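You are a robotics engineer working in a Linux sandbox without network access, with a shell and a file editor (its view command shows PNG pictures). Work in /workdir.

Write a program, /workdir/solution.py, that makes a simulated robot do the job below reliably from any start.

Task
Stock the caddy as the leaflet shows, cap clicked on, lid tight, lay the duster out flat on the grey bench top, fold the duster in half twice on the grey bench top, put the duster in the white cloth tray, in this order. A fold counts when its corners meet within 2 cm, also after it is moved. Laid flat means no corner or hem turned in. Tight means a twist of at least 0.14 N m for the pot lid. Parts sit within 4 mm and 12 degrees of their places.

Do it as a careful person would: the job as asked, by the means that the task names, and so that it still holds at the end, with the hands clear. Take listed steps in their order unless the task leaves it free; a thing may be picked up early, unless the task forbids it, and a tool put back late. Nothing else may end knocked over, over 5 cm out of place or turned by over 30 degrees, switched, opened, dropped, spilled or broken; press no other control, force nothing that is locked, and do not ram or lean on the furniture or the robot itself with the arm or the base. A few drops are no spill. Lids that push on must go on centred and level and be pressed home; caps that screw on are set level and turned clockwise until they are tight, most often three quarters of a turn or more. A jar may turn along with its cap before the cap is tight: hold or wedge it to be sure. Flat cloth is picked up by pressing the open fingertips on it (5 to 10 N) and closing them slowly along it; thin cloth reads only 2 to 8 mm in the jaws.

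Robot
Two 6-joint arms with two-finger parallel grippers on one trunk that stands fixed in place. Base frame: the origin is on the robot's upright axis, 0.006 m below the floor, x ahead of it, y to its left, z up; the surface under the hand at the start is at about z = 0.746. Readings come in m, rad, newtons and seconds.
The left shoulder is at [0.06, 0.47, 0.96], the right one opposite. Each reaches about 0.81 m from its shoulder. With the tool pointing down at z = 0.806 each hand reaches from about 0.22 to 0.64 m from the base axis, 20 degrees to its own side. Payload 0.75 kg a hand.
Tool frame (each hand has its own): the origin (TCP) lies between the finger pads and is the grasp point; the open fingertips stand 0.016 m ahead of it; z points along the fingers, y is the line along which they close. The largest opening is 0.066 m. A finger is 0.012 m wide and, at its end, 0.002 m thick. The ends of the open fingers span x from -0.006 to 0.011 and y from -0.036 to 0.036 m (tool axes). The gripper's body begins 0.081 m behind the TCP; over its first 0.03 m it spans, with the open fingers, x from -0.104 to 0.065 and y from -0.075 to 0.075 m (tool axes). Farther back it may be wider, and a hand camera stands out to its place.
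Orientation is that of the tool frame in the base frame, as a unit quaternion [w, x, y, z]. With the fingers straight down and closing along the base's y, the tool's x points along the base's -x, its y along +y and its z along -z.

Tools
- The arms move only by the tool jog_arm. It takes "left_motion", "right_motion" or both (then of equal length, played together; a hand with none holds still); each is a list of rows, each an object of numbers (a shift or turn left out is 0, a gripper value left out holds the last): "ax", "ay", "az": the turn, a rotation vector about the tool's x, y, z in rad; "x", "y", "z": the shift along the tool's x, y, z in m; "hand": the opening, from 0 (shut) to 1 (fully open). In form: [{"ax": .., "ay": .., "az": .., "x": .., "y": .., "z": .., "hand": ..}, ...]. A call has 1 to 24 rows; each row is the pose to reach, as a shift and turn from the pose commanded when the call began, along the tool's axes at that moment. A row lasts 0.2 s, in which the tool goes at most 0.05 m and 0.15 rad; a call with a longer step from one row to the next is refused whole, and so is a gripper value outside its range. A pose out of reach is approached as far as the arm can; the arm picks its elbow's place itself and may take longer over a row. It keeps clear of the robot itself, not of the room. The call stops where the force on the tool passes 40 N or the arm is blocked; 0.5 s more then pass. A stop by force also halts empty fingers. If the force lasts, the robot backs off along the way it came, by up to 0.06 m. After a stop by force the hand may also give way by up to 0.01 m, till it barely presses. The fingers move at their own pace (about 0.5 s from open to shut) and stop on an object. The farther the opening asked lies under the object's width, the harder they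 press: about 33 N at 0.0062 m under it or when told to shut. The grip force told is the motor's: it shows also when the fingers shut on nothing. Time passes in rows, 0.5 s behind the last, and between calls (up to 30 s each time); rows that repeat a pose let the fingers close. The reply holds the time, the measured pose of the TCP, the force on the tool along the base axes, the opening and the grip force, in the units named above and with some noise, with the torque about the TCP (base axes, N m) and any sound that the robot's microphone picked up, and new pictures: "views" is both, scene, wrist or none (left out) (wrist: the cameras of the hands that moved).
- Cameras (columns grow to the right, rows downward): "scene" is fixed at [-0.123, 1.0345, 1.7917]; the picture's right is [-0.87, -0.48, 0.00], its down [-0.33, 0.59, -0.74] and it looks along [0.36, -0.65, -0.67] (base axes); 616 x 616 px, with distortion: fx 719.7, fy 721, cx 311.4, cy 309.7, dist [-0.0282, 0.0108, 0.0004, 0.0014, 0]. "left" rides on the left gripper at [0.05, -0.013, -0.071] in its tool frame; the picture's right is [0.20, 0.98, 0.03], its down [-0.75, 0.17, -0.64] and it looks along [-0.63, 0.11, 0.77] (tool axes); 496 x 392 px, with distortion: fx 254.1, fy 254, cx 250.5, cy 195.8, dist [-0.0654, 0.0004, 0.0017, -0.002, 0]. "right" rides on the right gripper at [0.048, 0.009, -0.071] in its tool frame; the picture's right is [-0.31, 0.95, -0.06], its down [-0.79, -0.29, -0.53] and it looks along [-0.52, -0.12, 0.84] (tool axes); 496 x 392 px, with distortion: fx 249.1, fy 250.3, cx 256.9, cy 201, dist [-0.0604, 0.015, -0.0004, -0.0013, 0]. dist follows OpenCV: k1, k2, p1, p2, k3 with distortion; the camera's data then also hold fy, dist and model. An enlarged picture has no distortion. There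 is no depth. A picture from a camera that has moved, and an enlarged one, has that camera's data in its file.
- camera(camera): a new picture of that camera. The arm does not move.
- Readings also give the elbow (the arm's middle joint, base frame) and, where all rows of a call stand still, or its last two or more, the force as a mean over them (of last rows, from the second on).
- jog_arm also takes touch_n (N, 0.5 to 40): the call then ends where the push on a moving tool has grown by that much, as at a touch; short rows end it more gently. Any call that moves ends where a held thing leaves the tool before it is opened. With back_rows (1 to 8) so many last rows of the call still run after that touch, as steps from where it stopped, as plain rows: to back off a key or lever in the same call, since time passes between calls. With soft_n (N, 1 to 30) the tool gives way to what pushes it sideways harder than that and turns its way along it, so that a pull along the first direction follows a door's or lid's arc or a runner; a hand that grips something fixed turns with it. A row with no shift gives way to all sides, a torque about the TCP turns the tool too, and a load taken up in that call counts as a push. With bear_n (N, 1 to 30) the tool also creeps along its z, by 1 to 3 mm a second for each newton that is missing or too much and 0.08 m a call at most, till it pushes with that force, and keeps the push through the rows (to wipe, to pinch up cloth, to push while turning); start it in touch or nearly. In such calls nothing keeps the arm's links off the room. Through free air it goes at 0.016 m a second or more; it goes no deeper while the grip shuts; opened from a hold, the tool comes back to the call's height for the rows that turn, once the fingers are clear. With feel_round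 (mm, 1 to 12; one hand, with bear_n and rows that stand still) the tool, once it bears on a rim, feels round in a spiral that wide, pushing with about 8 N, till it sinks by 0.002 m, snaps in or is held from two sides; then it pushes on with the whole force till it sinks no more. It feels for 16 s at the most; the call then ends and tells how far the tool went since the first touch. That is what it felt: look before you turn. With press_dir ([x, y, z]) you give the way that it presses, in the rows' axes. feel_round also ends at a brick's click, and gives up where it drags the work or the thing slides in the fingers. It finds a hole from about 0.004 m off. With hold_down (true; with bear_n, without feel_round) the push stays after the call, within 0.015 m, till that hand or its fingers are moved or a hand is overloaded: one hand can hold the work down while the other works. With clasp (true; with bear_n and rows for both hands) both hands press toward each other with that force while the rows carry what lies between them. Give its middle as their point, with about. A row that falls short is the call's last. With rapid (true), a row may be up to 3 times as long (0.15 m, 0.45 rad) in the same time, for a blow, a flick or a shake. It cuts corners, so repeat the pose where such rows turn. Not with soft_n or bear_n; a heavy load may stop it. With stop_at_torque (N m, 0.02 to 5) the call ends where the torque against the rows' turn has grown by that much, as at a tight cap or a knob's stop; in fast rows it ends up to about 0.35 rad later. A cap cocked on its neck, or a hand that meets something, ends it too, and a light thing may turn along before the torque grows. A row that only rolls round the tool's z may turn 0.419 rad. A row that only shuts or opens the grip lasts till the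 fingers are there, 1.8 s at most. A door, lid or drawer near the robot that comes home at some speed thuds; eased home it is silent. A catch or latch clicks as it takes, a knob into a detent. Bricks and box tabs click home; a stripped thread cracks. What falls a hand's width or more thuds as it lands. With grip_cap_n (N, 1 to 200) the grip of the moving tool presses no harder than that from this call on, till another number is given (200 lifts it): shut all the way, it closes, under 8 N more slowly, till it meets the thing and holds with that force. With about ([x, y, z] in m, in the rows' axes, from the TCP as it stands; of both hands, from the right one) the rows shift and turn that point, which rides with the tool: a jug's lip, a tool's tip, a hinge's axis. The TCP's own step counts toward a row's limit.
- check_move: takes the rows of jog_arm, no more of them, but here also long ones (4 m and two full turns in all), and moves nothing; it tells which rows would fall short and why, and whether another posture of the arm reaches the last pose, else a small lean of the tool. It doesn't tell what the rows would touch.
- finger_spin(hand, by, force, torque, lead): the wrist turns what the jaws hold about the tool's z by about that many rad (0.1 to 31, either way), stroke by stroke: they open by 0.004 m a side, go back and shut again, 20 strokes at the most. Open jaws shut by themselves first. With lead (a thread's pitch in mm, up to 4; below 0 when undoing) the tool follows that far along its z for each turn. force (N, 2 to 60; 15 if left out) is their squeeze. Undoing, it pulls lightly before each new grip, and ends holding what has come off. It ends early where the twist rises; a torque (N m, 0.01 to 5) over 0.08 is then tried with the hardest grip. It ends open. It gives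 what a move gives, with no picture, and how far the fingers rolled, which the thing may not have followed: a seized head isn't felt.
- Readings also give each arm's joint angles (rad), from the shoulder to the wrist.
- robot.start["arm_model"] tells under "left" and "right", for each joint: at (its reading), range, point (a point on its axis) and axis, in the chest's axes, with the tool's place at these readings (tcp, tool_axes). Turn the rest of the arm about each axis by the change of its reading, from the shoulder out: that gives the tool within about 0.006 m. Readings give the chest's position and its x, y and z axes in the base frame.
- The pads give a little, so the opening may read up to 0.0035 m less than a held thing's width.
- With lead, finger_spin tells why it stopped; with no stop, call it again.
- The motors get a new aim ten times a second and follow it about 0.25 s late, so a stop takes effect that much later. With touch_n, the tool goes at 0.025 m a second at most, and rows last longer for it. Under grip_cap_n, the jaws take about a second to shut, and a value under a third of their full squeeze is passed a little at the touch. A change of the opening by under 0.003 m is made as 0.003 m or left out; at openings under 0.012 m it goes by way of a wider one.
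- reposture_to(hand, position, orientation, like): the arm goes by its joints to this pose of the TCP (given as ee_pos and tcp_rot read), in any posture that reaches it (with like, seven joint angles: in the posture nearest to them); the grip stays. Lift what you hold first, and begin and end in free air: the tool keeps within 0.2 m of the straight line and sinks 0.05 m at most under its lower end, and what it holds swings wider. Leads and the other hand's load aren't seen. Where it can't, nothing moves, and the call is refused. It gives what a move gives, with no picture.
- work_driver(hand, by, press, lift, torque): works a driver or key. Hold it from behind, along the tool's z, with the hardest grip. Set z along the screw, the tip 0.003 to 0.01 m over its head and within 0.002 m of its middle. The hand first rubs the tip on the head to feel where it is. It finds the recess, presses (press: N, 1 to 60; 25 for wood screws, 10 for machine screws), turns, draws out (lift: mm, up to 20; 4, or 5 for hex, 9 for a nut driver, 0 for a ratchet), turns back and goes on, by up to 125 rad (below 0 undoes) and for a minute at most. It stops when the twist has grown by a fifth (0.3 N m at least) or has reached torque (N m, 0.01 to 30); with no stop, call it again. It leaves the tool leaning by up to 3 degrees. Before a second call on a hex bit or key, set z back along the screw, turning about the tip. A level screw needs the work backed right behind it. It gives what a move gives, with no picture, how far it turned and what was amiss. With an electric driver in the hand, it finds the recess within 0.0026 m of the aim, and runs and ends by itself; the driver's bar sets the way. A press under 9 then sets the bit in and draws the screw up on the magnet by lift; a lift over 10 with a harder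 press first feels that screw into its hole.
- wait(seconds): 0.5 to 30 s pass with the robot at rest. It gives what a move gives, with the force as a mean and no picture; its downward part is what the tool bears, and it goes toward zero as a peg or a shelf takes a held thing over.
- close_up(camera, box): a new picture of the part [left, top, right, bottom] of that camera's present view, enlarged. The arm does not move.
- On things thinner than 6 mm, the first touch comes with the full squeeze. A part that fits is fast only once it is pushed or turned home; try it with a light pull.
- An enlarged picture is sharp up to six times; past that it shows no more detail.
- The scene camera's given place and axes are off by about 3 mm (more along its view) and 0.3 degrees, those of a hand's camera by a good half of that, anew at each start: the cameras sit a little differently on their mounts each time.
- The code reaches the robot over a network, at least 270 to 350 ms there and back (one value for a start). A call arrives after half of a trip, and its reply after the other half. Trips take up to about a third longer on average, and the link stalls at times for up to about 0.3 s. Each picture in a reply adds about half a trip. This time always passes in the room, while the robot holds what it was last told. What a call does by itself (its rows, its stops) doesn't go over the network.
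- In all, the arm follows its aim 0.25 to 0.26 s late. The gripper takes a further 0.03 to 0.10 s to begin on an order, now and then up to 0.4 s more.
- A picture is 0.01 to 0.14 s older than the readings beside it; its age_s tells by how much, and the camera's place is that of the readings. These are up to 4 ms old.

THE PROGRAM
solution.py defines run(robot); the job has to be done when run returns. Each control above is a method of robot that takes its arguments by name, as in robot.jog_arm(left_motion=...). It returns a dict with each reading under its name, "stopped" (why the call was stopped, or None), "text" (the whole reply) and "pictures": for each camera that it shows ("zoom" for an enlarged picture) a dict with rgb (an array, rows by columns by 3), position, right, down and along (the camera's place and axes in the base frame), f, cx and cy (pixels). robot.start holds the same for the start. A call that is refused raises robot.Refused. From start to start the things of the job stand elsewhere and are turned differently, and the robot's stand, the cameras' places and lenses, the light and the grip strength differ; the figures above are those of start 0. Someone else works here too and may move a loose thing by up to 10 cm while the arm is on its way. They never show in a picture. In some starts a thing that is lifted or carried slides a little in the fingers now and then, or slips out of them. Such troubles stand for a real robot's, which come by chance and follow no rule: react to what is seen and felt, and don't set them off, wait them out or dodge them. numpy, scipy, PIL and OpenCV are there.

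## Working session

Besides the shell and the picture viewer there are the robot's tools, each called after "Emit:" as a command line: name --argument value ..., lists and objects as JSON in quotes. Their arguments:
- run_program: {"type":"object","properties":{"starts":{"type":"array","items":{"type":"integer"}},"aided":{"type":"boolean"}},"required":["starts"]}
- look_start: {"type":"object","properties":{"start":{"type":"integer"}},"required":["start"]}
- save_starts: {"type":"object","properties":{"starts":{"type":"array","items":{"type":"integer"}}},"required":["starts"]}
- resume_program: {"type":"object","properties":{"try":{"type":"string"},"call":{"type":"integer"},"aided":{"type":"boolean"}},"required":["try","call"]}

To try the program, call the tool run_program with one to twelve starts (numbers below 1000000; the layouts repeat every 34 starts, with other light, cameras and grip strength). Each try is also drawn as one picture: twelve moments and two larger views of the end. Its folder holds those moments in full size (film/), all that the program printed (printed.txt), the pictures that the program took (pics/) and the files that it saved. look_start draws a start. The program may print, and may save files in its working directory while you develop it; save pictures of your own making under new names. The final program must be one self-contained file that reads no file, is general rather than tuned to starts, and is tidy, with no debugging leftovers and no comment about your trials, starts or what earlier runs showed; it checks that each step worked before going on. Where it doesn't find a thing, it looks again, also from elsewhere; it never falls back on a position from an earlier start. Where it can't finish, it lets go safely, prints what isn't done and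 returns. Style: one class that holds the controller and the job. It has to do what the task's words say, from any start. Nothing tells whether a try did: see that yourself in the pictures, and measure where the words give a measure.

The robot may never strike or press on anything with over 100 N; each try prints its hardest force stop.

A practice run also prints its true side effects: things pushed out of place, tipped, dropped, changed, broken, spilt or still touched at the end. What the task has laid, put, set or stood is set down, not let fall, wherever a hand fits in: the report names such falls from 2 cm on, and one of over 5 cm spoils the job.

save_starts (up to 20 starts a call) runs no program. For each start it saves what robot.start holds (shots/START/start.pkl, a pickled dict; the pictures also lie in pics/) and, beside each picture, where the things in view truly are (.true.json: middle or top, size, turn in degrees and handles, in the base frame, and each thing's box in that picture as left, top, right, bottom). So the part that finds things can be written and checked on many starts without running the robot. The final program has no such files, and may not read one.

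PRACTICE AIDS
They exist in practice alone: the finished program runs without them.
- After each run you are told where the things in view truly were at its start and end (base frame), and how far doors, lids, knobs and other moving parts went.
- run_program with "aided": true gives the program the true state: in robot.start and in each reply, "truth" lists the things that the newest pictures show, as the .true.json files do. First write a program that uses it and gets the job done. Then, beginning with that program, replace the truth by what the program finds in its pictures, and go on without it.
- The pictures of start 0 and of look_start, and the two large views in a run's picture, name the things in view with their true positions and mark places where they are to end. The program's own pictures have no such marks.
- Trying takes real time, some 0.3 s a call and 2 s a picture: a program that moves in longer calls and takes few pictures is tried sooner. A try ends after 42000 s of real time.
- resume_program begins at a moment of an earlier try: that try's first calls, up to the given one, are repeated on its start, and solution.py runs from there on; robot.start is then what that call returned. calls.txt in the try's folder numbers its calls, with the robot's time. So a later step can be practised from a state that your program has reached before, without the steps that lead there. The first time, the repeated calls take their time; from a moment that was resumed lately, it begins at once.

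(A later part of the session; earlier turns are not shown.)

```bash
cd /workdir && cp -r src src_bak_087 && grep -l 'load oil polish' runs/*/notes.txt | sed 's/runs.//;s/.notes.txt//' | tr '\n' ' '; du -sh runs; cat > tmp/hb.py <<'E'
# collect held views with truth
from dev.util import *
import re
out=[]
for f in sorted(glob.glob('runs/*/notes.txt')):
    run=f.split('/')[1];T=open(f).read()
    if 'load ' not in T or not glob.glob(f'runs/{run}/state_*cal.pkl'): continue
    try: V=views(run);j=state(run,'cal');log=pickle.load(open(f'runs/{run}/log.pkl','rb'))
    except Exception as e: print(run,e);continue
    for n,name in re.findall(r'\[(\d+) [\d.]+\] load (\w+) polish',T):
        n=int(n);ks=[k for k in V if n-2<=k<=n]
        ks=[k for k in ks if V[k][1]['args']['camera']!='scene'][-1:]
        if not ks or ks[0]+1 not in V: continue
        k=ks[0];tr={t['name']:t for i in (k,k+1) for t in V[i][1]['reply'].get('truth',[])}
        if TRUE[name] not in tr or not hasattr(j,'caddy0') or np.ndim(V[k][1]['grey'])!=1: continue
        t=tr[TRUE[name]]
        out.append(dict(run=run,n=k,name=name,v=[(V[i][0],{a:V[i][1][a] for a in('frame','grey')}) for i in(k,k+1)],centre=carry(inverse(j.to_true()),np.array(t['centre'])),tilt=t['tilt'],tool=V[k][1]['tool'][V[k][1]['args']['camera']]))
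pickle.dump(out,open('tmp/held.pkl','wb'))
import collections;print(collections.Counter(o['name'] for o in out))
E
PYTHONPATH=. python tmp/hb.py; grep -h 'load oil polish' -A1 runs/*/notes.txt | grep fit | sed -e "s/('vs truth', /(/" -e 's/  */ /g' | cut -c1-130
```

```text
023_start18 023_start2 023_start9 024_start12 024_start15 024_start2 024_start21 024_start29 024_start9 026_start0 026_start10 026_start12 026_start15 026_start2 026_start5 027_start11 027_start13 027_start14 027_start15 027_start16 027_start2 027_start5 027_start6 028_start11 028_start14 028_start15 028_start16 028_start17 028_start19 028_start20 028_start9 085_start1 085_start11 085_start22 085_start23 085_start24 085_start25 085_start27 085_start3 085_start4 085_start7 085_start8 085_start9 4.4G	runs
[87 140.1] fit [0.86 0.52] [ 1.9 -0.42 -0.2 ] [-0.64 -1.16 -0. ] ([0.3, 0.1, 0.4], -82.0, 0)
[103 165.8] fit [0.67 0.56] [-0.15 -0.73 0.76] [ 0.38 -1.74 0. ] ([-0.1, 0.3, 0.3], 157.0, 0)
[160 210.6] fit [0.77 0.32] [-0.78 0.03 -4.69] [-0.54 -0.22 0. ] ([0.2, -0.4, -0.3], 163.0, 0)
[89 142.5] fit [0.82 0.61] [-0.43 -0.51 0. ] [ 0.21 -0.05 0. ] ([-0.7, 0.1, -0.2], 158.0, 1)
[89 163.2] fit [0.67 0.19] [-0.02 0.23 1.01] [-0.09 -0.77 0. ] ([1.3, -0.2, 1.6], -38.0, 1)
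[103 174.7] fit [0.71 0.02] [ 0.68 -3.1 -0.08] [ 1.15 -3.61 0.01] ([0.4, -0.3, -0.1], 154.0, 0)
[88 141.2] fit [0.63 0.73] [ 0.03 -0.92 -0.57] [-0.15 -0.78 -0. ] ([-0.3, 0.3, 1.1], -9.0, 0)
[86 148.3] fit [0.63 0.24] [0.01 0.86 0.25] [ 0.6 -1.49 0.01] ([-0.6, -0.7, -0.1], 173.0, 1)
[108 180.1] fit [0.81 0.32] [-0.32 -0.18 0.12] [-0.02 0.24 0. ] ([-0.2, -0.1, 0.1], 160.0, 1)
[132 193.6] fit [0.58 0.63] [ 0.48 -1.44 -1.29] [ 0.02 -1.86 0. ] ([0.6, 0.5, -1.1], 152.0, 0)
[91 146.3] fit [0.78 0.91] [ 0.43 -0.18 0.08] [-0.12 -1.84 0. ] ([-1.4, -0.7, -0.1], -149.0, 0)
[94 147.1] fit [0.81 0.61] [-0.06 -0.57 0.02] [-0.17 -0.28 -0. ] ([0.1, -0.3, -0.1], 158.0, 0)
[94 163.1] fit [0.67 0.21] [-0.43 -0.49 1.15] [ 0.51 -0.95 0. ] ([-0.0, -0.1, 1.6], -41.0, 1)
[111 186.7] fit [0.76 0. ] [ 0.65 -3.2 0.16] [ 0.77 -3.54 0.01] ([0.1, -0.7, -0.7], 155.0, 0)
[100 161.8] fit [0.58 0.3 ] [ 0.62 -3.69 -0.2 ] [ 0.37 -3.5 -0. ] ([0.3, -0.2, -0.9], -59.0, 1)
[118 200.1] fit [0.28 0. ] [-0.79 -5.37 1.99] [-0.37 0.85 -0. ] ([-2.2, -10.3, 1.9], 120.0, 40)
[137 241.6] fit [0.47 0. ] [1.54 3.01 4.6 ] [-0.16 3.94 0. ] ([7.0, 9.0, 6.3], -80.0, 47)
[92 146.3] fit [0.8 0.31] [ 4.01 -12.34 -9.73] [ 0.77 -18.5 0.11] ([-0.1, 3.6, -12.7], 98.0, 0)
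[97 153.3] fit [0.64 0.66] [ 3.27 6.75 11.88] [ 1.72 14.63 -0.2 ] ([0.2, 2.1, -0.6], 64.0, 19)
[102 159.8] fit [0.65 0.69] [-0.11 0.45 -0.43] [-0.45 0.94 -0. ] ([0.2, 1.4, -2.0], 64.0, 5)
[94 147.7] fit [0.56 0.48] [0.3 0.69 0.7 ] [ 0.73 -1.13 0. ] ([0.2, -1.4, 1.0], 152.0, 0)
[96 164.1] fit [0.82 0.71] [-0.46 -0.36 0.11] [-0.22 0.12 -0. ] ([0.7, -0.4, -0.5], 73.0, 1)
[92 153.9] fit [0.72 0.21] [-0.01 -0.02 0.32] [-0.14 -0.45 0. ] ([0.8, -0.3, 0.6], -153.0, 0)
[90 145.7] fit [0.74 0.66] [ 0.53 -0.49 0.57] [-1.15 0.13 -0.01] ([-0.7, 0.0, 0.9], -82.0, 1)
[111 186.1] fit [0.69 0. ] [-0.31 -1.84 -0.47] [-0.54 -1.94 -0. ] ([0.0, -0.2, -1.1], 166.0, 1)
[101 166.3] fit [0.74 0.03] [ 0.68 0.26 -0.17] [ 0.02 -2.21 -0. ] ([-0.3, -1.5, -0.5], 76.0, 0)
[117 220.8] fit [0.79 0.56] [-0.12 0.14 0.63] [-0.05 -1.29 -0. ] ([-0.1, -0.4, 1.0], 123.0, 1)
[92 146.3] fit [0.61 0.65] [ 1.14 -2.22 -2.3 ] [ 0.19 -1.72 0. ] ([1.2, -0.8, -2.5], 98.0, 0)
[93 152.9] fit [0.82 0.73] [0.05 1.77 0.35] [ 0.84 -0.17 -0. ] ([0.3, -0.1, 0.7], 85.0, 1)
[102 171.8] fit [0.82 0.73] [0.15 0.05 0.21] [-0.3 -0.07 -0. ] ([0.9, 0.3, 0.1], 86.0, 1)
[92 155.2] fit [0.77 0.21] [0.39 0.04 0.47] [-0.02 -0.47 0. ] ([-0.0, -0.2, 0.1], -153.0, 0)
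[92 147.9] fit [0.73 0.71] [0.79 0.59 0.33] [-0.22 -0.37 -0. ] ([0.1, 0.6, 0.6], -81.0, 0)
[91 141.8] fit [0.79 0.33] [ 0.79 -0.12 0.26] [-0.05 -1.54 0. ] ([-0.6, 0.2, 0.3], 2.0, 0)
[90 148.4] fit [0.7 0.24] [ 2.38 -2.37 0.27] [ 1.02 -5.58 0.01] ([-1.4, 0.3, -0.6], 48.0, 1)
[93 152.8] fit [0.59 0.01] [ 0.81 0.56 -1.53] [-0.05 -1.26 -0. ] ([-0.4, 0.2, -2.3], -136.0, 0)
[113 183.8] fit [0.69 0.38] [-0.42 0.32 0.46] [-0.58 0.2 -0. ] ([-0.3, -0.7, 0.6], 172.0, 1)
[92 150.7] fit [0.67 0.51] [ 0.5 -1.06 -0.11] [ 0.4 -1.42 0. ] ([-0.0, 0.3, -0.8], 44.0, 1)
[92 147.4] fit [0.61 0.68] [ 0.75 -0.82 -8.22] [-0.27 -1.05 -0. ] ([1.2, -0.1, -1.3], 95.0, 1)
[99 150.8] fit [0.6 0.9] [ 3.68 -4.57 -1.56] [ 0.28 -3.44 0.01] ([0.1, -0.3, -2.2], -41.0, 1)
[94 155.3] fit [0.56 0.77] [-0.46 -1.49 0.86] [-0.57 -2.69 -0. ] ([0.3, -0.2, 0.8], -120.0, 0)
[92 141.9] fit [0.8 0.52] [ 8.63 -12.39 -17.93] [ 0.06 -18.36 0.01] ([-1.4, 0.4, -20.9], 179.0, 0)
[97 149.2] fit [0.65 0.64] [ 3.17 7.63 21.67] [ 1.57 14.54 -0.17] ([-1.3, 2.1, 0.8], 124.0, 18)
[102 155.9] fit [0.59 0.56] [ 0.84 -1.18 -2.61] [ 0.37 -0.39 0. ] ([-1.7, 1.5, -2.5], 156.0, 4)
[97 166.8] fit [0.75 0.74] [0.67 0.72 0.05] [ 0.34 -1.39 0. ] ([-0.4, -0.5, 0.3], -63.0, 0)
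[91 144.8] fit [0.62 0.54] [ 1.01 -2.4 -1.33] [ 0.14 -2.61 0. ] ([0.1, -0.6, -1.3], 140.0, 1)
[91 145.1] fit [0.65 0.75] [ 0.64 -2.23 -0.93] [ 0.09 -2.93 0. ] ([-0.7, -0.3, -1.1], -112.0, 0)
[93 152.3] fit [0.74 0.43] [ 0.67 -0.24 -0.29] [-0.97 -0.27 -0.01] ([0.2, -0.6, -0.1], 117.0, 1)
[121 193.3] fit [0.76 0.19] [ 0.34 -0.3 -0.36] [-0.34 -0.74 -0. ] ([0.4, -0.2, -0.5], -13.0, 0)
[92 147.9] fit [0.84 0. ] [ 7.33 -13.47 -15.97] [ 0.95 -18.31 0.14] ([-1.1, 0.4, -18.1], -79.0, 0)
[97 154.5] fit [0.76 0.03] [0.54 0.4 0.4 ] [ 0.83 0.24 -0. ] ([-3.7, 4.7, -16.9], -81.0, 18)
[114 187.9] fit [0.71 0.39] [-0.68 -0.49 0.07] [ 0.12 -0.01 0. ] ([-0.1, -0.2, -0.5], 171.0, 1)Traceback (most recent call last):
  File "/workdir/tmp/hb.py", line 2, in <module>
    from dev.util import *
  File "/workdir/dev/util.py", line 2, in <module>
    from lib import *
  File "/workdir/dev/lib.py", line 10, in <module>
    import cv2
ModuleNotFoundError: No module named 'cv2'
```

```bash
cd /workdir && echo $PYTHONPATH && python tmp/hb.py && cat > tmp/hb2.py <<'E'
from dev.util import *
H=[o for o in pickle.load(open('tmp/held.pkl','rb')) if o['name']=='oil' and o['tilt']<2]
ims=[]
for o in H[-12:]:
    v=load(o['v'][0]);f=pose(np.eye(3),o['centre']-.05*UP);im=bgr(v['image'])
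    for r,z in ((.014,.001),(.014,.058),(.014,.06),(.009,.072),(.009,.081),(.003,.081),(.002,.1)):
        for p in project(v,carry(f,r*heading(np.arange(24)*np.pi/12)+z*UP)): cv2.circle(im,tuple(int(x+.5) for x in p),1,(255,0,255),-1)
    ims.append(im)
cv2.imwrite('tmp/o.png',np.vstack([np.hstack(ims[i:i+4]) for i in (0,4,8)]))
E
python tmp/hb2.py
```

```text
Counter({'pot': 52, 'oil': 51, 'can': 49, 'brush': 46, 'cap': 41, 'rod': 41, 'lid': 35, 'stone': 27})
```

View /workdir/tmp/o.png

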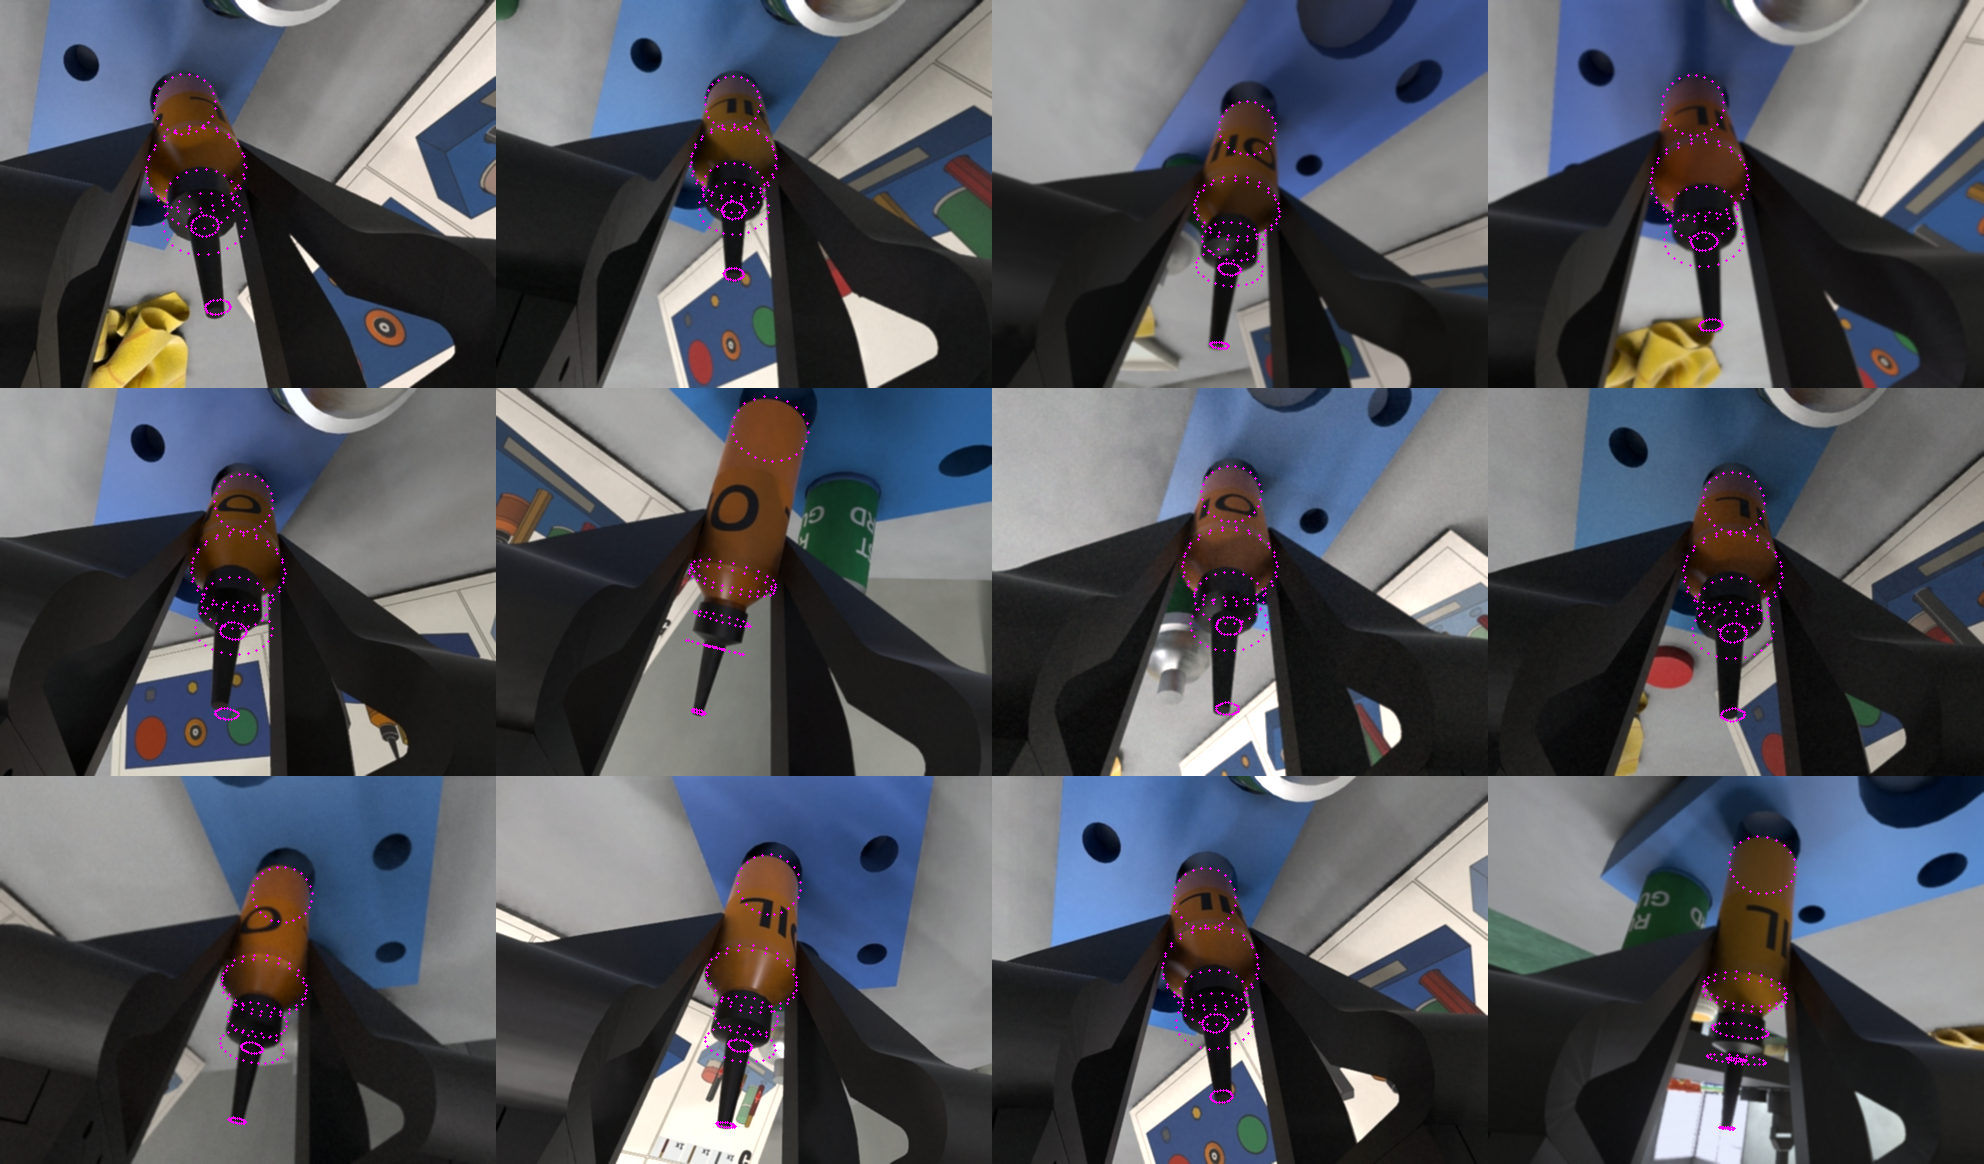

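```bash
cd /workdir && python dev/show.py line_outline arc_outline bar_outline && cat dev/ed.py && cat > tmp/hb3.py <<'E'
from dev.util import *
import lib
names=sys.argv[1].split(',')
H=[o for o in pickle.load(open('tmp/held.pkl','rb')) if o['name'] in names and o['tilt']<2]
def test(tag):
  E=[]
  for o in H:
    n=o['name'];vs=o.setdefault('vs',None) or [load(e) for e in o['v']];o['vs']=vs
    f=pose(about_z(bearing(o['tool'][:,1])-np.pi/2),o['centre']-HEIGHT[n]/2*UP);pv=GRIP_AT[n]*UP;r=[]
    for g in (f,f@shifted(hinge(about_y(.2),pv),[.002,0,.008])):
        s,F=Job.fit_load(vs,n,g,pv)
        F2=fit_pose(vs,lib.outline_of(n,True),F,np.array([0.015,0.05,0,0.002,0.001,0.003])/2,(0.0012,0.0007),pv)[0]
        r+=[s,length(flat(F2[:3,3]-f[:3,3]))*1e3,(F2-f)[2,3]*1e3,np.degrees(np.arccos(F2[2,2]))]
    E.append(r)
    if max(r[1],r[5],abs(r[2]),abs(r[6]))>4: print(' ',o['run'],n,np.array(r))
  E=np.array(E);print(tag,len(E),'median',np.median(E,0),'p90',np.percentile(np.abs(E),90,axis=0))
test('old')
if 'oil' in names:
  old=lib.outline_of
  for tag,B in (('new',[(0.014,0.001,0.058,"orange",True,True),(0.014,0.001,0.012,"any",True,False),(0.0078,0.069,0.078,"black",True,True),(0.0017,0.088,0.1,"black",False,True)]),):
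    def oo(name,m=False):
        if m and name=='oil':
            def f(eye):
                e=band_outline(B[:1],eye);return e[:-1]+[(*e[-1][:2],'any')]+band_outline(B[2:],eye)[:-1]
            return f
        return old(name,m)
    lib.outline_of=oo;test(tag)
E
time python tmp/hb3.py oil
```

```text
def line_outline(start, end, colour, step=0.002):
    parts = np.linspace(0.04, 0.96, max(2, int(length(end - start) / step)))[:, None]
    return start + parts * (end - start), np.tile(unit(end - start), (len(parts), 1)), colour
def arc_outline(centre, radius, start, end, colour, step=0.002):
    angles = np.linspace(start, end, max(4, int(abs(end - start) * radius / step)), endpoint=False)
    return centre + radius * heading(angles), heading(angles + np.sign(end - start) * np.pi / 2), colour
def bar_outline(name, eye):
    """The edges of a bar that are seen from the eye; two of its sides face along y."""
    sides, high, colour = BARS[name]
    angles = np.pi / 2 + np.arange(sides) * 2 * np.pi / sides
    seen = heading(angles) @ eye > RADIUS[name] + 0.02 * length(eye)
    low = RADIUS[name] / np.cos(np.pi / sides) * heading(angles - np.pi / sides)
    top, edges = low + high * UP, band_outline(BRISTLES, eye) if name == "brush" else []
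    for i in range(sides):
        after = (i + 1) % sides
        if seen[i - 1] and not seen[i]:
            edges.append(line_outline(low[i], top[i], colour, 0.004))
        elif seen[i] and not seen[i - 1]:
            edges.append(line_outline(top[i], low[i], colour, 0.004))
        elif seen[i] and sides < 8:
            edges.append(line_outline(top[i], low[i], "any", 0.0015 * sides))
        if seen[i] != (eye[2] > high):
            edges.append(line_outline(*top[[after, i] if seen[i] else [i, after]], colour, 0.001))
        if seen[i] != (eye[2] < 0):
            edges.append(line_outline(*low[[i, after] if seen[i] else [after, i]], colour, 0.001))
    return edges
def sub(f,a,b,n=1):
    f='/workdir/src/'+f if '/' not in f else f
    s=open(f).read();assert a in s,(f,a);open(f,'w').write(s.replace(a,b,n))
def put(f,name,text):
    """replace the function or method `name` by text"""
    import re
    f='/workdir/src/'+f if '/' not in f else f
    s=open(f).read();m=re.search(r'^( *)(@staticmethod\n *)?def '+name+r'\(',s,re.M);assert m,(f,name)
    e=re.compile(r'\n+(?= {0,%d}\S)'%len(m[1])).search(s,m.end())
    open(f,'w').write(s[:m.start()]+text.strip('\n')+(s[e.start():] if e else '\n'))
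  024_start2 oil [ 0.21  3.13 -0.38  2.42  0.14  1.01  5.98  3.  ]
  026_start2 oil [ 0.22  4.23 -0.36  4.46  0.14  3.66 12.78  3.54]
  026_start5 oil [0.24 4.34 1.38 4.65 0.21 5.99 3.66 9.38]
  027_start11 oil [ 0.33 12.54 -8.87 18.77  0.31 10.97 -1.89 20.56]
  027_start2 oil [ 0.21  1.46 -1.08  1.04  0.15  4.04 -9.75  4.3 ]
  027_start5 oil [  0.24   9.59 -18.5   10.97   0.24   4.11  -6.54   5.67]
  028_start11 oil [ 0.37  2.41 -1.59  1.57  0.33  4.46  1.35  5.72]
  028_start19 oil [  0.33  13.32 -19.42  16.28   0.32  10.38  -9.51  16.08]
  028_start20 oil [ 0.18  1.04 -1.78  1.81  0.12  5.25 -2.37 11.69]
  028_start9 oil [0.32 0.8  0.77 0.88 0.28 2.89 4.24 4.26]
  085_start1 oil [ 0.25  1.89 -1.68  3.05  0.22  3.58  4.8   4.33]
  085_start22 oil [ 0.43  3.01 -1.87  3.02  0.4   4.14 -2.61  3.6 ]
  085_start24 oil [  0.38  14.81 -20.66  17.99   0.18   3.62   3.94   6.46]
  085_start27 oil [ 0.36  3.73 -1.27  3.65  0.3   4.83 -1.82  6.67]
  085_start3 oil [ 0.45  2.17 -1.22  2.28  0.39  5.16  1.28  7.99]
  085_start8 oil [  0.27  16.8  -19.65  19.04   0.21   4.82   7.08  10.86]
old 44 median [ 0.34  1.3  -0.08  1.57  0.3   1.48  0.43  3.68] p90 [0.46 8.01 6.92 9.07 0.41 5.06 6.37 8.97]
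  085_start8 oil [ 0.34  0.44 -0.36  0.5   0.3   6.61 -0.88  5.79]
new 44 median [ 0.49  0.83 -0.33  0.75  0.45  0.94 -0.35  0.87] p90 [0.56 1.45 1.33 1.25 0.52 1.74 1.67 2.26]
real	1m10.169s
user	1m9.367s
sys	0m0.679s
```

```bash
cd /workdir && python - <<'E'
from dev.ed import *
sub('10_head.py','BRISTLES = ','NOZZLE = [(0.0078, 0.069, 0.078, "black", True, True), (0.0017, 0.088, 0.1, "black", False, True)]\nBRISTLES = ')
sub('20_vision.py','''    if name in BANDS:
        return lambda eye: band_outline(BANDS[name], eye)''','''    if mirroring and name == "oil":
        return bottle_outline
    if name in BANDS:
        return lambda eye: band_outline(BANDS[name], eye)''')
sub('20_vision.py','def outline_of(','''def bottle_outline(eye):
    """The edges of the oil bottle and its nozzle from close by; its foot may mirror any colour."""
    *body, foot = band_outline(BANDS["oil"], eye)
    return [*body, (*foot[:2], "any"), *band_outline(NOZZLE, eye)[:-1]]


def outline_of(''')
E
python build.py - && time python tmp/hb3.py can,pot,cap,lid
```

```text
  023_start9 can [ 0.27  3.94 -3.35  1.26  0.22  4.68 -6.89  2.73]
  023_start9 pot [ 0.39  2.02 -0.61  1.03  0.51  4.89  2.68  4.87]
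  024_start2 can [ 0.3   1.09 -0.48  0.26  0.24  1.91 -4.86  1.4 ]
  024_start21 pot [0.57 0.93 0.72 1.22 0.57 4.68 1.76 4.64]
  024_start9 can [ 0.37  0.92  0.17  0.81  0.25  8.72 -7.73  8.98]
  024_start9 pot [ 0.38  2.09 -1.26  1.42  0.39  6.86  2.18  7.  ]
  026_start0 pot [0.84 1.19 0.16 0.41 0.68 5.12 1.78 2.82]
  027_start15 can [0.35 4.21 3.86 0.88 0.29 4.11 3.79 0.71]
  027_start2 can [ 0.32  1.21 -1.25  0.36  0.25  1.76 -4.93  1.15]
  028_start19 pot [ 0.45  1.75 -1.29  0.73  0.44  7.38  1.35  8.56]
  028_start20 can [ 0.34  4.15  3.05  1.83  0.32  3.92 -0.12  2.4 ]
  028_start20 pot [ 0.44  1.86 -0.08  1.09  0.33  5.68  2.13  4.78]
  028_start9 can [  0.37   2.05  -4.09   0.13   0.29  12.18 -13.43  11.15]
  028_start9 pot [ 0.44  4.06 -1.28  3.59  0.43  7.64  3.22  6.58]
  085_start4 lid [ 0.56  1.64 -1.48  1.63  0.45  3.47 -4.21  6.99]
  085_start8 pot [0.57 1.28 0.69 0.89 0.56 6.3  3.99 5.83]
  085_start9 can [  0.34   1.35  -1.33   0.29   0.29  12.75 -13.47  11.56]
old 159 median [ 0.53  0.86 -0.05  0.72  0.48  1.06  0.08  1.23] p90 [0.67 1.87 1.6  1.64 0.61 3.8  2.58 6.31]
real	1m35.872s
user	1m32.868s
sys	0m2.747s
```

```bash
cd /workdir && cat > tmp/hb2.py <<'E'
from dev.util import *
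A=pickle.load(open('tmp/held.pkl','rb'))
ims=[]
for n,R in (('can',((.0175,.001),(.0176,.025),(.0176,.074),(.0175,.082),(.005,.101))),('pot',((.022,.001),(.022,.045),(.017,.052),(.02,.052)))):
  for o in [o for o in A if o['name']==n and o['tilt']<2 and o['run'] in('085_start9','085_start8','027_start15','028_start19')][:4]:
    v=load(o['v'][0]);f=pose(np.eye(3),o['centre']-HEIGHT[n]/2*UP);im=bgr(v['image'])
    for r,z in R:
        for p in project(v,carry(f,r*heading(np.arange(24)*np.pi/12)+z*UP)): cv2.circle(im,tuple(int(x+.5) for x in p),1,(255,0,255),-1)
    ims.append(im)
cv2.imwrite('tmp/o.png',cv2.resize(np.vstack([np.hstack(ims[i:i+4]) for i in (0,4)]),None,fx=.8,fy=.8,interpolation=cv2.INTER_AREA))
E
python tmp/hb2.py
```

```text
(no output)
```

View /workdir/tmp/o.png

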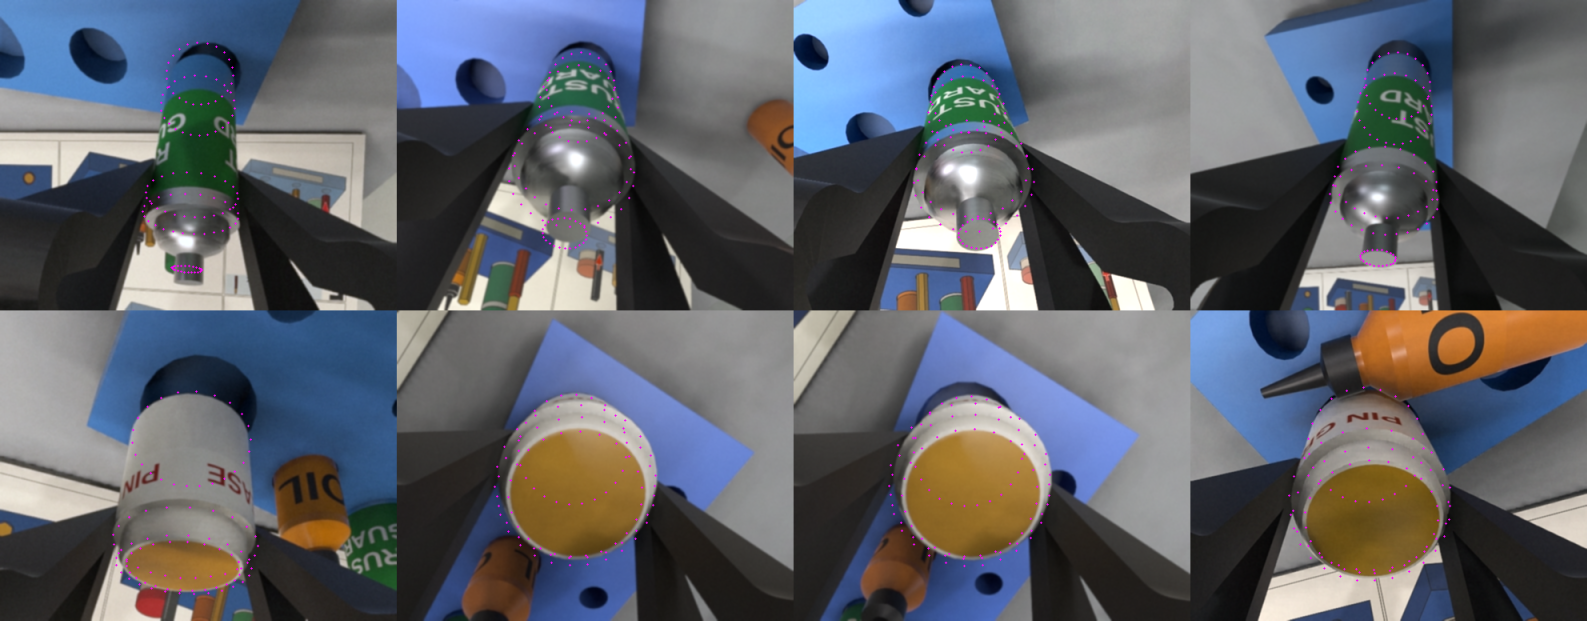

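```bash
cd /workdir && python - <<'E'
from dev.ed import *
sub('20_vision.py','''    if mirroring and name == "oil":
        return bottle_outline
''','''    if mirroring and name in BANDS:
        return lambda eye: close_outline(name, eye)
''')
put('20_vision.py','bottle_outline','''def close_outline(name, eye):
    """The edges of a round part from close by, where more shows of it and its foot may mirror any colour."""
    edges = band_outline(BANDS[name], eye)
    if name == "oil":
        return [*edges[:-1], (*edges[-1][:2], "any"), *band_outline(NOZZLE, eye)[:-1]]
    if name == "pot":
        return edges + [edge for edge in band_outline(POT_WALL, eye) if edge[0][:, 2].min() < 0.02]
    return edges + band_outline(BUTTON, eye)[:-1] * (name == "can")
''')
sub('10_head.py','BRISTLES = ','BUTTON, POT_WALL = [(0.005, 0.094, 0.101, "any", False, True)], [(0.0216, 0.001, 0.036, "any", True, False)]\nBRISTLES = ')
E
sed -i 's/mirroring/close/' src/20_vision.py; python build.py - && time python tmp/hb3.py can,pot
```

```text
  023_start9 can [ 0.27  2.95  0.63  0.59  0.26  4.27 -4.81  1.8 ]
  024_start2 can [ 0.36 34.42 -5.83 35.86  0.22  2.49 -8.19  2.71]
  024_start9 can [  0.34   1.84  -3.74   0.49   0.27  10.86 -10.54  10.82]
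  026_start5 can [ 0.46  1.64 -1.44  0.27  0.4   3.64 -6.46  0.21]
  026_start5 pot [0.57 0.08 0.27 0.41 0.41 4.67 2.26 3.38]
  027_start15 can [0.36 4.22 3.9  0.94 0.3  4.05 3.82 0.68]
  027_start2 can [ 0.34  1.15 -0.68  0.36  0.24  2.3  -7.93  2.4 ]
  028_start19 pot [ 0.55  1.24  0.57  0.48  0.45  9.91 -1.43 11.45]
  028_start20 can [0.38 4.18 3.   1.81 0.33 4.15 2.99 1.79]
  028_start9 can [  0.37   2.51  -5.86   0.63   0.29  11.12 -11.16  11.25]
  085_start9 can [  0.36   2.19  -4.69   0.78   0.3   11.43 -11.82  10.89]
old 88 median [0.59 0.89 0.56 0.63 0.56 0.96 0.57 0.71] p90 [0.73 1.99 1.71 1.23 0.69 3.42 3.02 1.98]
real	1m4.825s
user	1m4.526s
sys	0m0.971s
```

```bash
cd /workdir && python - <<'E'
from dev.ed import *
sub('20_vision.py','''    return edges + band_outline(BUTTON, eye)[:-1] * (name == "can")''','''    return edges''')
sub('10_head.py','BUTTON, POT_WALL = [(0.005, 0.094, 0.101, "any", False, True)], ','POT_WALL = ')
E
python build.py - ; cat > tmp/sb.py <<'E'
from dev.util import *
import re
def sc(v,j,n):
    o=outline_of(n,True)
    def out(eye): return [(p[k],d[k],c) for p,d,c in o(eye) for k in [p[:,2]+SEATS[n][1]>.032] if k.any()]
    return polish([v],out,j.seat(n),[.02,.02,.4*(n in BARS),.0007,.0007,.001],0*UP)[0]
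ims=[]
for d in sorted(glob.glob('runs/085*')):
    run=d[5:];V=views(run);T=open(d+'/notes.txt').read()
    ns=[int(n) for n in re.findall(r'\[(\d+) [\d.]+\] search_caddy \S+ True',T)]
    for tag,n in (('cal',[n for n in ns if n<70][-1]),('site',ns[-1])):
        if not glob.glob(d+f'/state_*{tag}.pkl') or (tag=='site' and n<300): continue
        j=state(run,tag);v=load(V[n]);print(run,tag,np.array([sc(v,j,m) for m in SEATS]))
        if tag=='site': ims.append(cv2.resize(bgr(v['image']),(380,380)))
while len(ims)%4: ims.append(ims[0]*0)
cv2.imwrite('tmp/o.png',np.vstack([np.hstack(ims[i:i+4]) for i in range(0,len(ims),4)]))
E
python tmp/sb.py
```

```text
085_start1 cal [0.05 0.   0.13 0.   0.   0.   0.21 0.06]
085_start1 site [0.35 0.48 0.13 0.45 0.21 0.49 0.87 0.46]
085_start11 cal [0.06 0.   0.13 0.   0.   0.   0.26 0.24]
085_start11 site [0.42 0.61 0.18 0.6  0.6  0.53 0.84 0.4 ]
085_start22 cal [0.01 0.   0.11 0.   0.   0.   0.28 0.24]
085_start22 site [0.34 0.61 0.12 0.53 0.53 0.4  0.84 0.69]
085_start23 cal [0.02 0.   0.11 0.   0.   0.   0.22 0.04]
085_start23 site [0.49 0.64 0.12 0.45 0.6  0.37 0.66 0.75]
085_start24 cal [0.05 0.   0.12 0.   0.   0.   0.26 0.21]
085_start24 site [0.25 0.6  0.13 0.39 0.26 0.48 0.32 0.53]
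085_start25 cal [0.02 0.   0.1  0.   0.   0.   0.21 0.05]
085_start27 cal [0.01 0.   0.13 0.   0.   0.   0.33 0.31]
085_start27 site [0.48 0.57 0.13 0.33 0.48 0.17 0.84 0.49]
085_start3 cal [0.05 0.   0.12 0.   0.   0.   0.32 0.1 ]
085_start3 site [0.4  0.53 0.13 0.73 0.34 0.48 0.75 0.18]
085_start4 cal [0.06 0.   0.14 0.   0.   0.   0.28 0.12]
085_start4 site [0.49 0.54 0.16 0.49 0.3  0.43 0.85 0.59]
085_start7 cal [0.03 0.   0.13 0.   0.   0.   0.33 0.05]
085_start7 site [0.44 0.5  0.13 0.71 0.34 0.54 0.83 0.72]
085_start8 cal [0.05 0.   0.12 0.   0.   0.   0.31 0.  ]
085_start9 cal [0.05 0.   0.12 0.   0.   0.   0.26 0.07]
```

View /workdir/tmp/o.png

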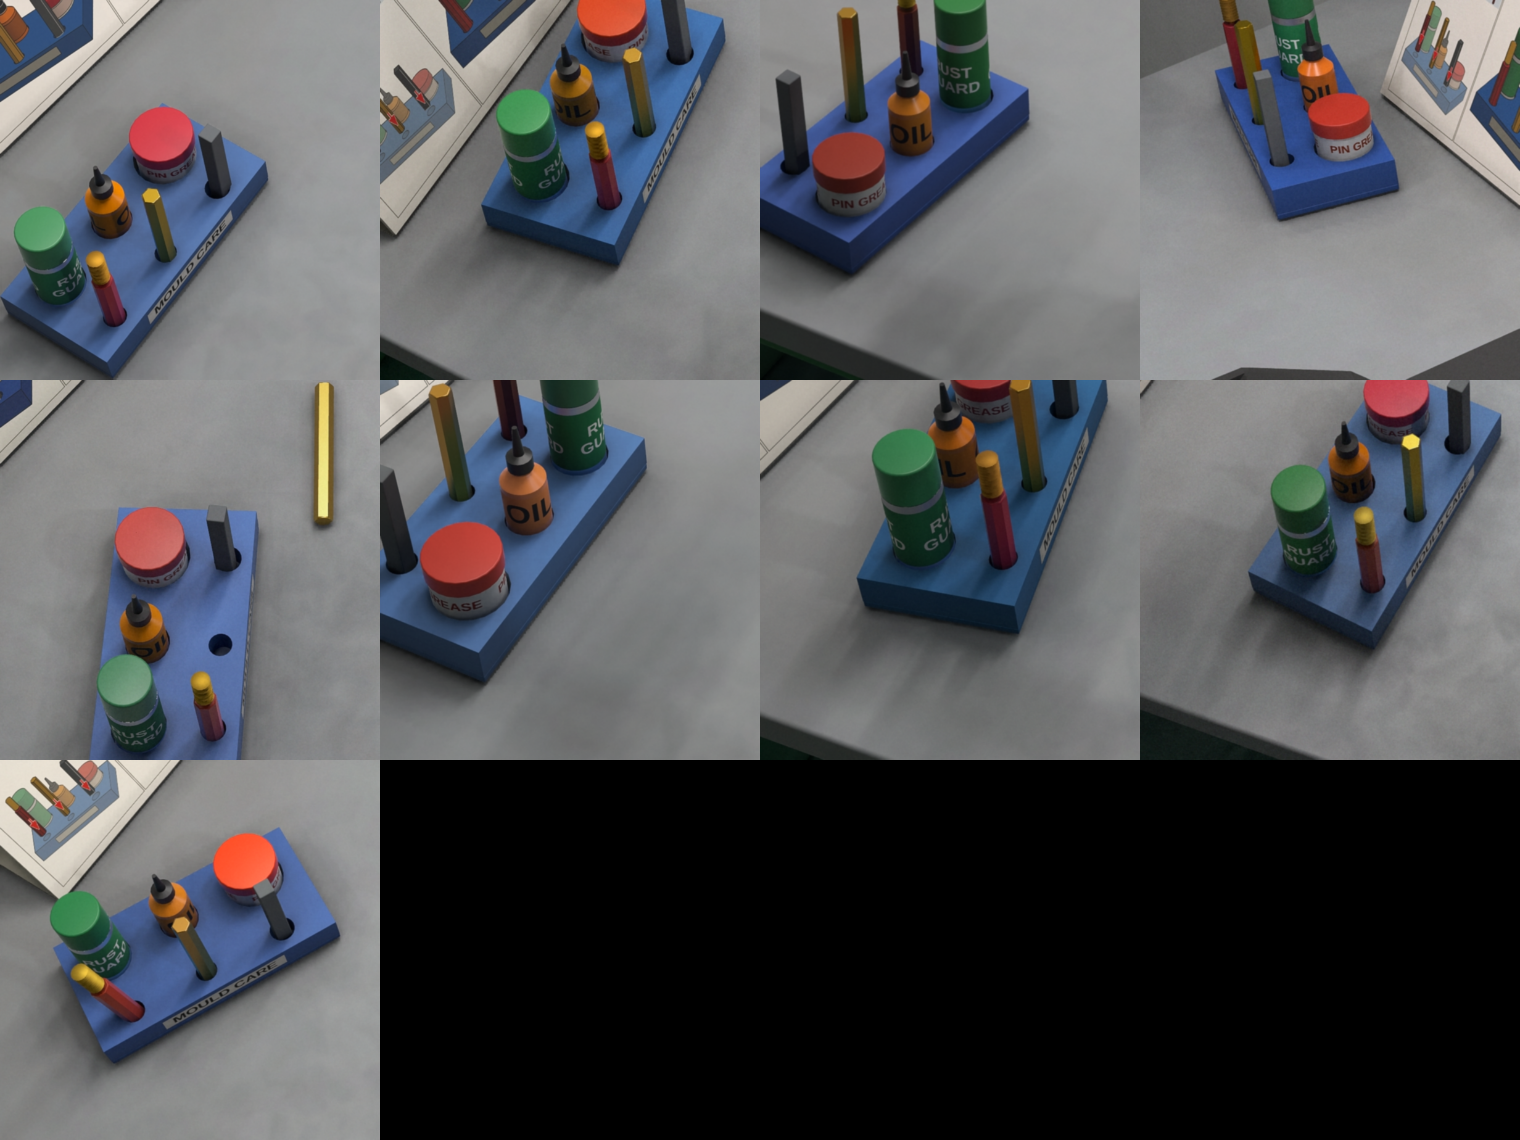

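```bash
cd /workdir && python - <<'E'
from dev.ed import *
put('60_stock.py','check_seat','''    def caddy_views(self):
        """Ever new views of the caddy and what stands in it."""
        points = np.vstack([self.caddy_corners(margin=0.01), self.caddy_corners() + 0.09 * UP])
        self.park(points)
        yield self.look("scene", points)
        for yaw in (-0.5, 0.5):
            if self.hover(self.stocker, points.mean(0), 0.3, yaw):
                yield self.look(self.stocker, points)

    def check_seat(self, name):
        """Look whether a part that the hand has let go of sits in its place."""
        def outline(eye):
            return [(points[shown], directions[shown], colour) for points, directions, colour in outline_of(name, True)(eye)
                    for shown in [points[:, 2] > CADDY_SIZE[2] + 0.002 - SEATS[name][1]] if shown.any()]

        for view in self.caddy_views():
            self.track_caddy(view)
            score, frame = polish([view], outline, self.seat(name), [0.02, 0.02, 0.4 * (name in BARS), 0.001, 0.001, 0.002], 0 * UP)
            self.note('seat', name, score, (frame - self.seat(name))[:3, 3] * 1000, np.degrees(np.arccos(frame[2, 2])), self.miss(name, self.seat(name)))  #D
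            self.draw(view, outline, frame, 'seat_' + name)  #D
            if score > {"rod": 0.47, "stone": 0.4, "oil": 0.35}.get(name, 0.25):
                return
        self.seated.remove(name)
        self.lost[name] = self.lost["caddy"] = self.place.pop(name)[:3, 3]
        raise RuntimeError(f"the {name} didn't stay in its place")
''')
sub('90_job.py','self.check_seat(hand, name)','self.check_seat(name)')
sub('30_control.py','''        self.now.update(reply)
''','''        self.now.update(reply)
        self.clicked |= any("heard" in line and ("snap" in line or "click" in line) for line in reply["text"].splitlines())
''')
sub('30_control.py','''        self.lid_turn = 0.0
''','''        self.clicked = False
        self.lid_turn = 0.0
''')
sub('30_control.py','''moment; gives what was heard."""''','''moment."""''')
sub('30_control.py','''        return self.play({hand: aim + np.outer(parts, strain)})["text"]''','''        self.play({hand: aim + np.outer(parts, strain)})''')
sub('60_stock.py','''            if height < home + 0.002 or name == "cap":
                return True
''','''            if height < home + 0.002 or name == "cap":
                break
''')
sub('60_stock.py','''        return self.foot_height(hand) < home + 0.004

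''','''        if stalls and name in BARS and self.foot_height(hand) < home + 0.004:
            self.check_load(hand)
            return self.load_pose(hand)[2, 2] > np.cos(0.12) and length((self.load_pose(hand) - self.seat(name))[:3, 3]) < 0.014
        return name == "cap" or self.foot_height(hand) < home + 0.004

''')
sub('60_stock.py','''        for attempt in range(7):
''','''        self.clicked = False
        for attempt in range(7):
''')
sub('60_stock.py','''and self.sink(hand, name):
                break
''','''and self.sink(hand, name):
                break
            self.slide(hand, shifted(self.tool(hand), (rim + 0.005 - self.foot_height(hand)) * UP), 0.008, touching=True)
''')
sub('60_stock.py','''                heard = self.push(hand, force)
                if "snap" in heard or "click" in heard:
                    break
            else:
                self.note(''','''                self.push(hand, force)
                if self.clicked:
                    break
            if not self.clicked and self.foot_height(hand) > home - 0.001:
                self.note(''')
sub('60_stock.py','''        tool = (seen if score > 0.2 else frame) @ relation
''','''        if score > 0.2:
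            self.held[giver] = (name, inverse(self.tool(giver)) @ seen)
            if seen[:3, 2] @ frame[:3, 2] < np.cos(0.15):
                return self.slide(taker, shifted(start, 0.06 * flat(frame[:3, 2])))
        tool = self.load_pose(giver) @ relation
''')
put('60_stock.py','drag','''    def drag(self, name, way):
        """Draw a low thing that can't be taken along the bench, with the fingertips on its top."""
        top = self.extent(name).mean(0) + (RADIUS[name] if name in BARS else HEIGHT[name] / 2) * UP
        hand = self.nearer_hand(top)
        outward = bearing(top - SHOULDER[hand])
        tools = [pose(pointing_down(outward, lean), top + 0.003 * np.sin(lean) * UP - short * heading(outward)) @ pose(np.eye(3), -TIPS)
                 for short in np.arange(0, 0.6 * RADIUS[name], 0.002) for lean in np.arange(0, 1.15, 0.02)]
        tool = max(tools, key=lambda tool: min(joint_room(self.posture(hand, tool)), 0.02) - 0.01 * tool[2, 2]
                   - 3 * length(flat(carry(tool, TIPS) - top)))
        if top[2] > self.level + 0.05 or joint_room(self.posture(hand, tool)) < -0.07:
            raise RuntimeError(f"the {name} is out of reach")
        self.travel(hand, self.posture(hand, shifted(tool, 0.04 * UP)), 0.0)
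        self.approach(hand, tool, (0.015, 0.004))
        self.note('drag', name, (self.tool(hand) - tool)[:3, 3] * 1000, (carry(tool, TIPS) - top) * 1000, self.q[hand]); self.snap('drag', top)  #D
        self.lost[name] = self.place.pop(name)[:3, 3] * UP + flat(top) + way
        path = [self.posture(hand, shifted(tool, part * way)) for part in np.r_[0, 0, np.linspace(0, 1, 10)]]
        self.play({hand: self.lead(hand, path) + self.strain(hand, path[0], 3.5)})
        self.note('dragged', name, (self.tool(hand) - tool)[:3, 3] * 1000, self.force(hand), np.arccos(-tool[2, 2])); self.snap('drag', top)  #D
        self.slide(hand, shifted(tool, way + 0.05 * UP))
''')
sub('/workdir/dev/harness.py',"self.__dict__.setdefault('folds', 0);","self.__dict__.setdefault('folds', 0); self.clicked = False;")
E
cat > tmp/x1.py <<'E'
def experiment(j):
    j.achieve(j.prepare,tries=3);j.mark('cal')
    p=j.place['cap'][:3,3];j.hover('right',p,.25);j.sight('right','cap')
    j.drag('cap',.05*unit(flat(SHOULDER['right']-p)))
    j.locate('cap')
E
python build.py tmp/x1.py
```

```text
(no output)
```

Emit:
run_program --starts '[9]' --aided true

```text
start 9: the program ran to its end; ended at 150 s after 93 calls; force stops 0; side effects: none; picture: runs/088_start9/film.png
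truly, at the start (base frame, m): care caddy middle [0.521, 0.258, 0.761], turned -4.0 degrees; spray can middle [0.484, 0.066, 0.797], turned -88.0 degrees; grease pot middle [0.336, 0.164, 0.772], turned 148.0 degrees; oil bottle middle [0.539, 0.04, 0.796], turned -92.0 degrees; wire brush middle [0.405, -0.427, 0.761], turned 24.0 degrees; brass rod middle [0.363, -0.414, 0.764], turned 25.0 degrees; polishing stone middle [0.322, -0.398, 0.759], turned 24.0 degrees; can cap middle [0.669, -0.025, 0.76], turned -101.0 degrees; pot lid middle [0.436, -0.032, 0.753], turned -84.0 degrees; duster middle [0.523, -0.225, 0.764], its own corners [[0.453, -0.154, 0.747], [0.449, -0.283, 0.748], [0.601, -0.238, 0.747], [0.62, -0.137, 0.761]], 28% lying open; grey bench top top [0.616, -0.187, 0.746], turned -89.0 degrees; white cloth tray top [0.609, -0.498, 0.75], turned -108.0 degrees; tool rest middle [0.382, -0.383, 0.752], turned -156.0 degrees; cloth tray middle [0.609, -0.498, 0.759], turned -108.0 degrees
truly, at the end (base frame, m): care caddy middle [0.521, 0.258, 0.761], turned -4.0 degrees; spray can middle [0.484, 0.066, 0.797], turned -88.0 degrees; grease pot middle [0.336, 0.164, 0.772], turned 148.0 degrees; oil bottle middle [0.539, 0.04, 0.796], turned -92.0 degrees; wire brush middle [0.405, -0.427, 0.761], turned 24.0 degrees; brass rod middle [0.363, -0.414, 0.764], turned 25.0 degrees; polishing stone middle [0.322, -0.398, 0.759], turned 24.0 degrees; can cap middle [0.669, -0.025, 0.76], turned -101.0 degrees; pot lid middle [0.436, -0.032, 0.753], turned -84.0 degrees; duster middle [0.523, -0.225, 0.764], its own corners [[0.453, -0.154, 0.747], [0.449, -0.283, 0.748], [0.601, -0.238, 0.747], [0.62, -0.137, 0.761]], 28% lying open; grey bench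 top top [0.616, -0.187, 0.746], turned -89.0 degrees; white cloth tray top [0.609, -0.498, 0.75], turned -108.0 degrees; cloth tray middle [0.609, -0.498, 0.759], turned -108.0 degrees; tool rest middle [0.382, -0.383, 0.752], turned -156.0 degrees
```

```bash
cd /workdir && tail -12 runs/088*/notes.txt | cut -c1-200; N=$(grep ' SNAP ' runs/088*/notes.txt | sed 's/^\[\([0-9]*\).*/\1/' | tr '\n' ','); python tmp/show.py 2 500 088_start9:${N%,}
```

```text
[81 128.1] confirm pot left 1.0 1.0 [332.14 167.1  743.23] 0.0 ('vs truth', [-0.6, 0.8, 0.0], 148.0, 0)
[81 128.1]    first 0.7377
[81 128.1] MARK cal real 108 cpu 8
[83 132.5] confirm cap right 1.0 1.0 [666.16 -20.38 743.23] 0.0 ('vs truth', [-1.6, -1.1, -0.5], -101.0, 0)
[86 138.4] drag cap [ 0.49 -0.77  4.68] [-8.03 -5.96  2.49] [ 0.63  1.16  0.83  0.    0.2  -0.12]
[87 138.4]    SNAP drag [[453, -150, 1], [450, -279, 2], [602, -233, 1], [620, -132, 15]] [0.066, 0.0] [242, 34]
[88 141.9]    >> jog_arm None | right hand out of reach, approached as far as the arm can: row 10 (row 10: the arm can't take that pose from this posture; short by 0.015 m and 0.087 rad)
[88 141.9] dragged cap [-36.15 -20.51 -19.12] [ 6.9  0.9 -4.7] 0.98
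[89 141.9]    SNAP drag [[453, -150, 1], [450, -279, 2], [602, -233, 1], [620, -132, 15]] [0.066, 0.0] [242, 9]
[90 144.6] RESYNC right [  -2.3    -8.8     3.46  124.47    0.05 -117.1 ]
[93 148.6] confirm cap scene 1.0 0.925 [665.72 -20.42 743.23] 0.0 ('vs truth', [-2.0, -1.2, -0.5], -101.0, 0)
[93 148.6]    first 0.8125
```

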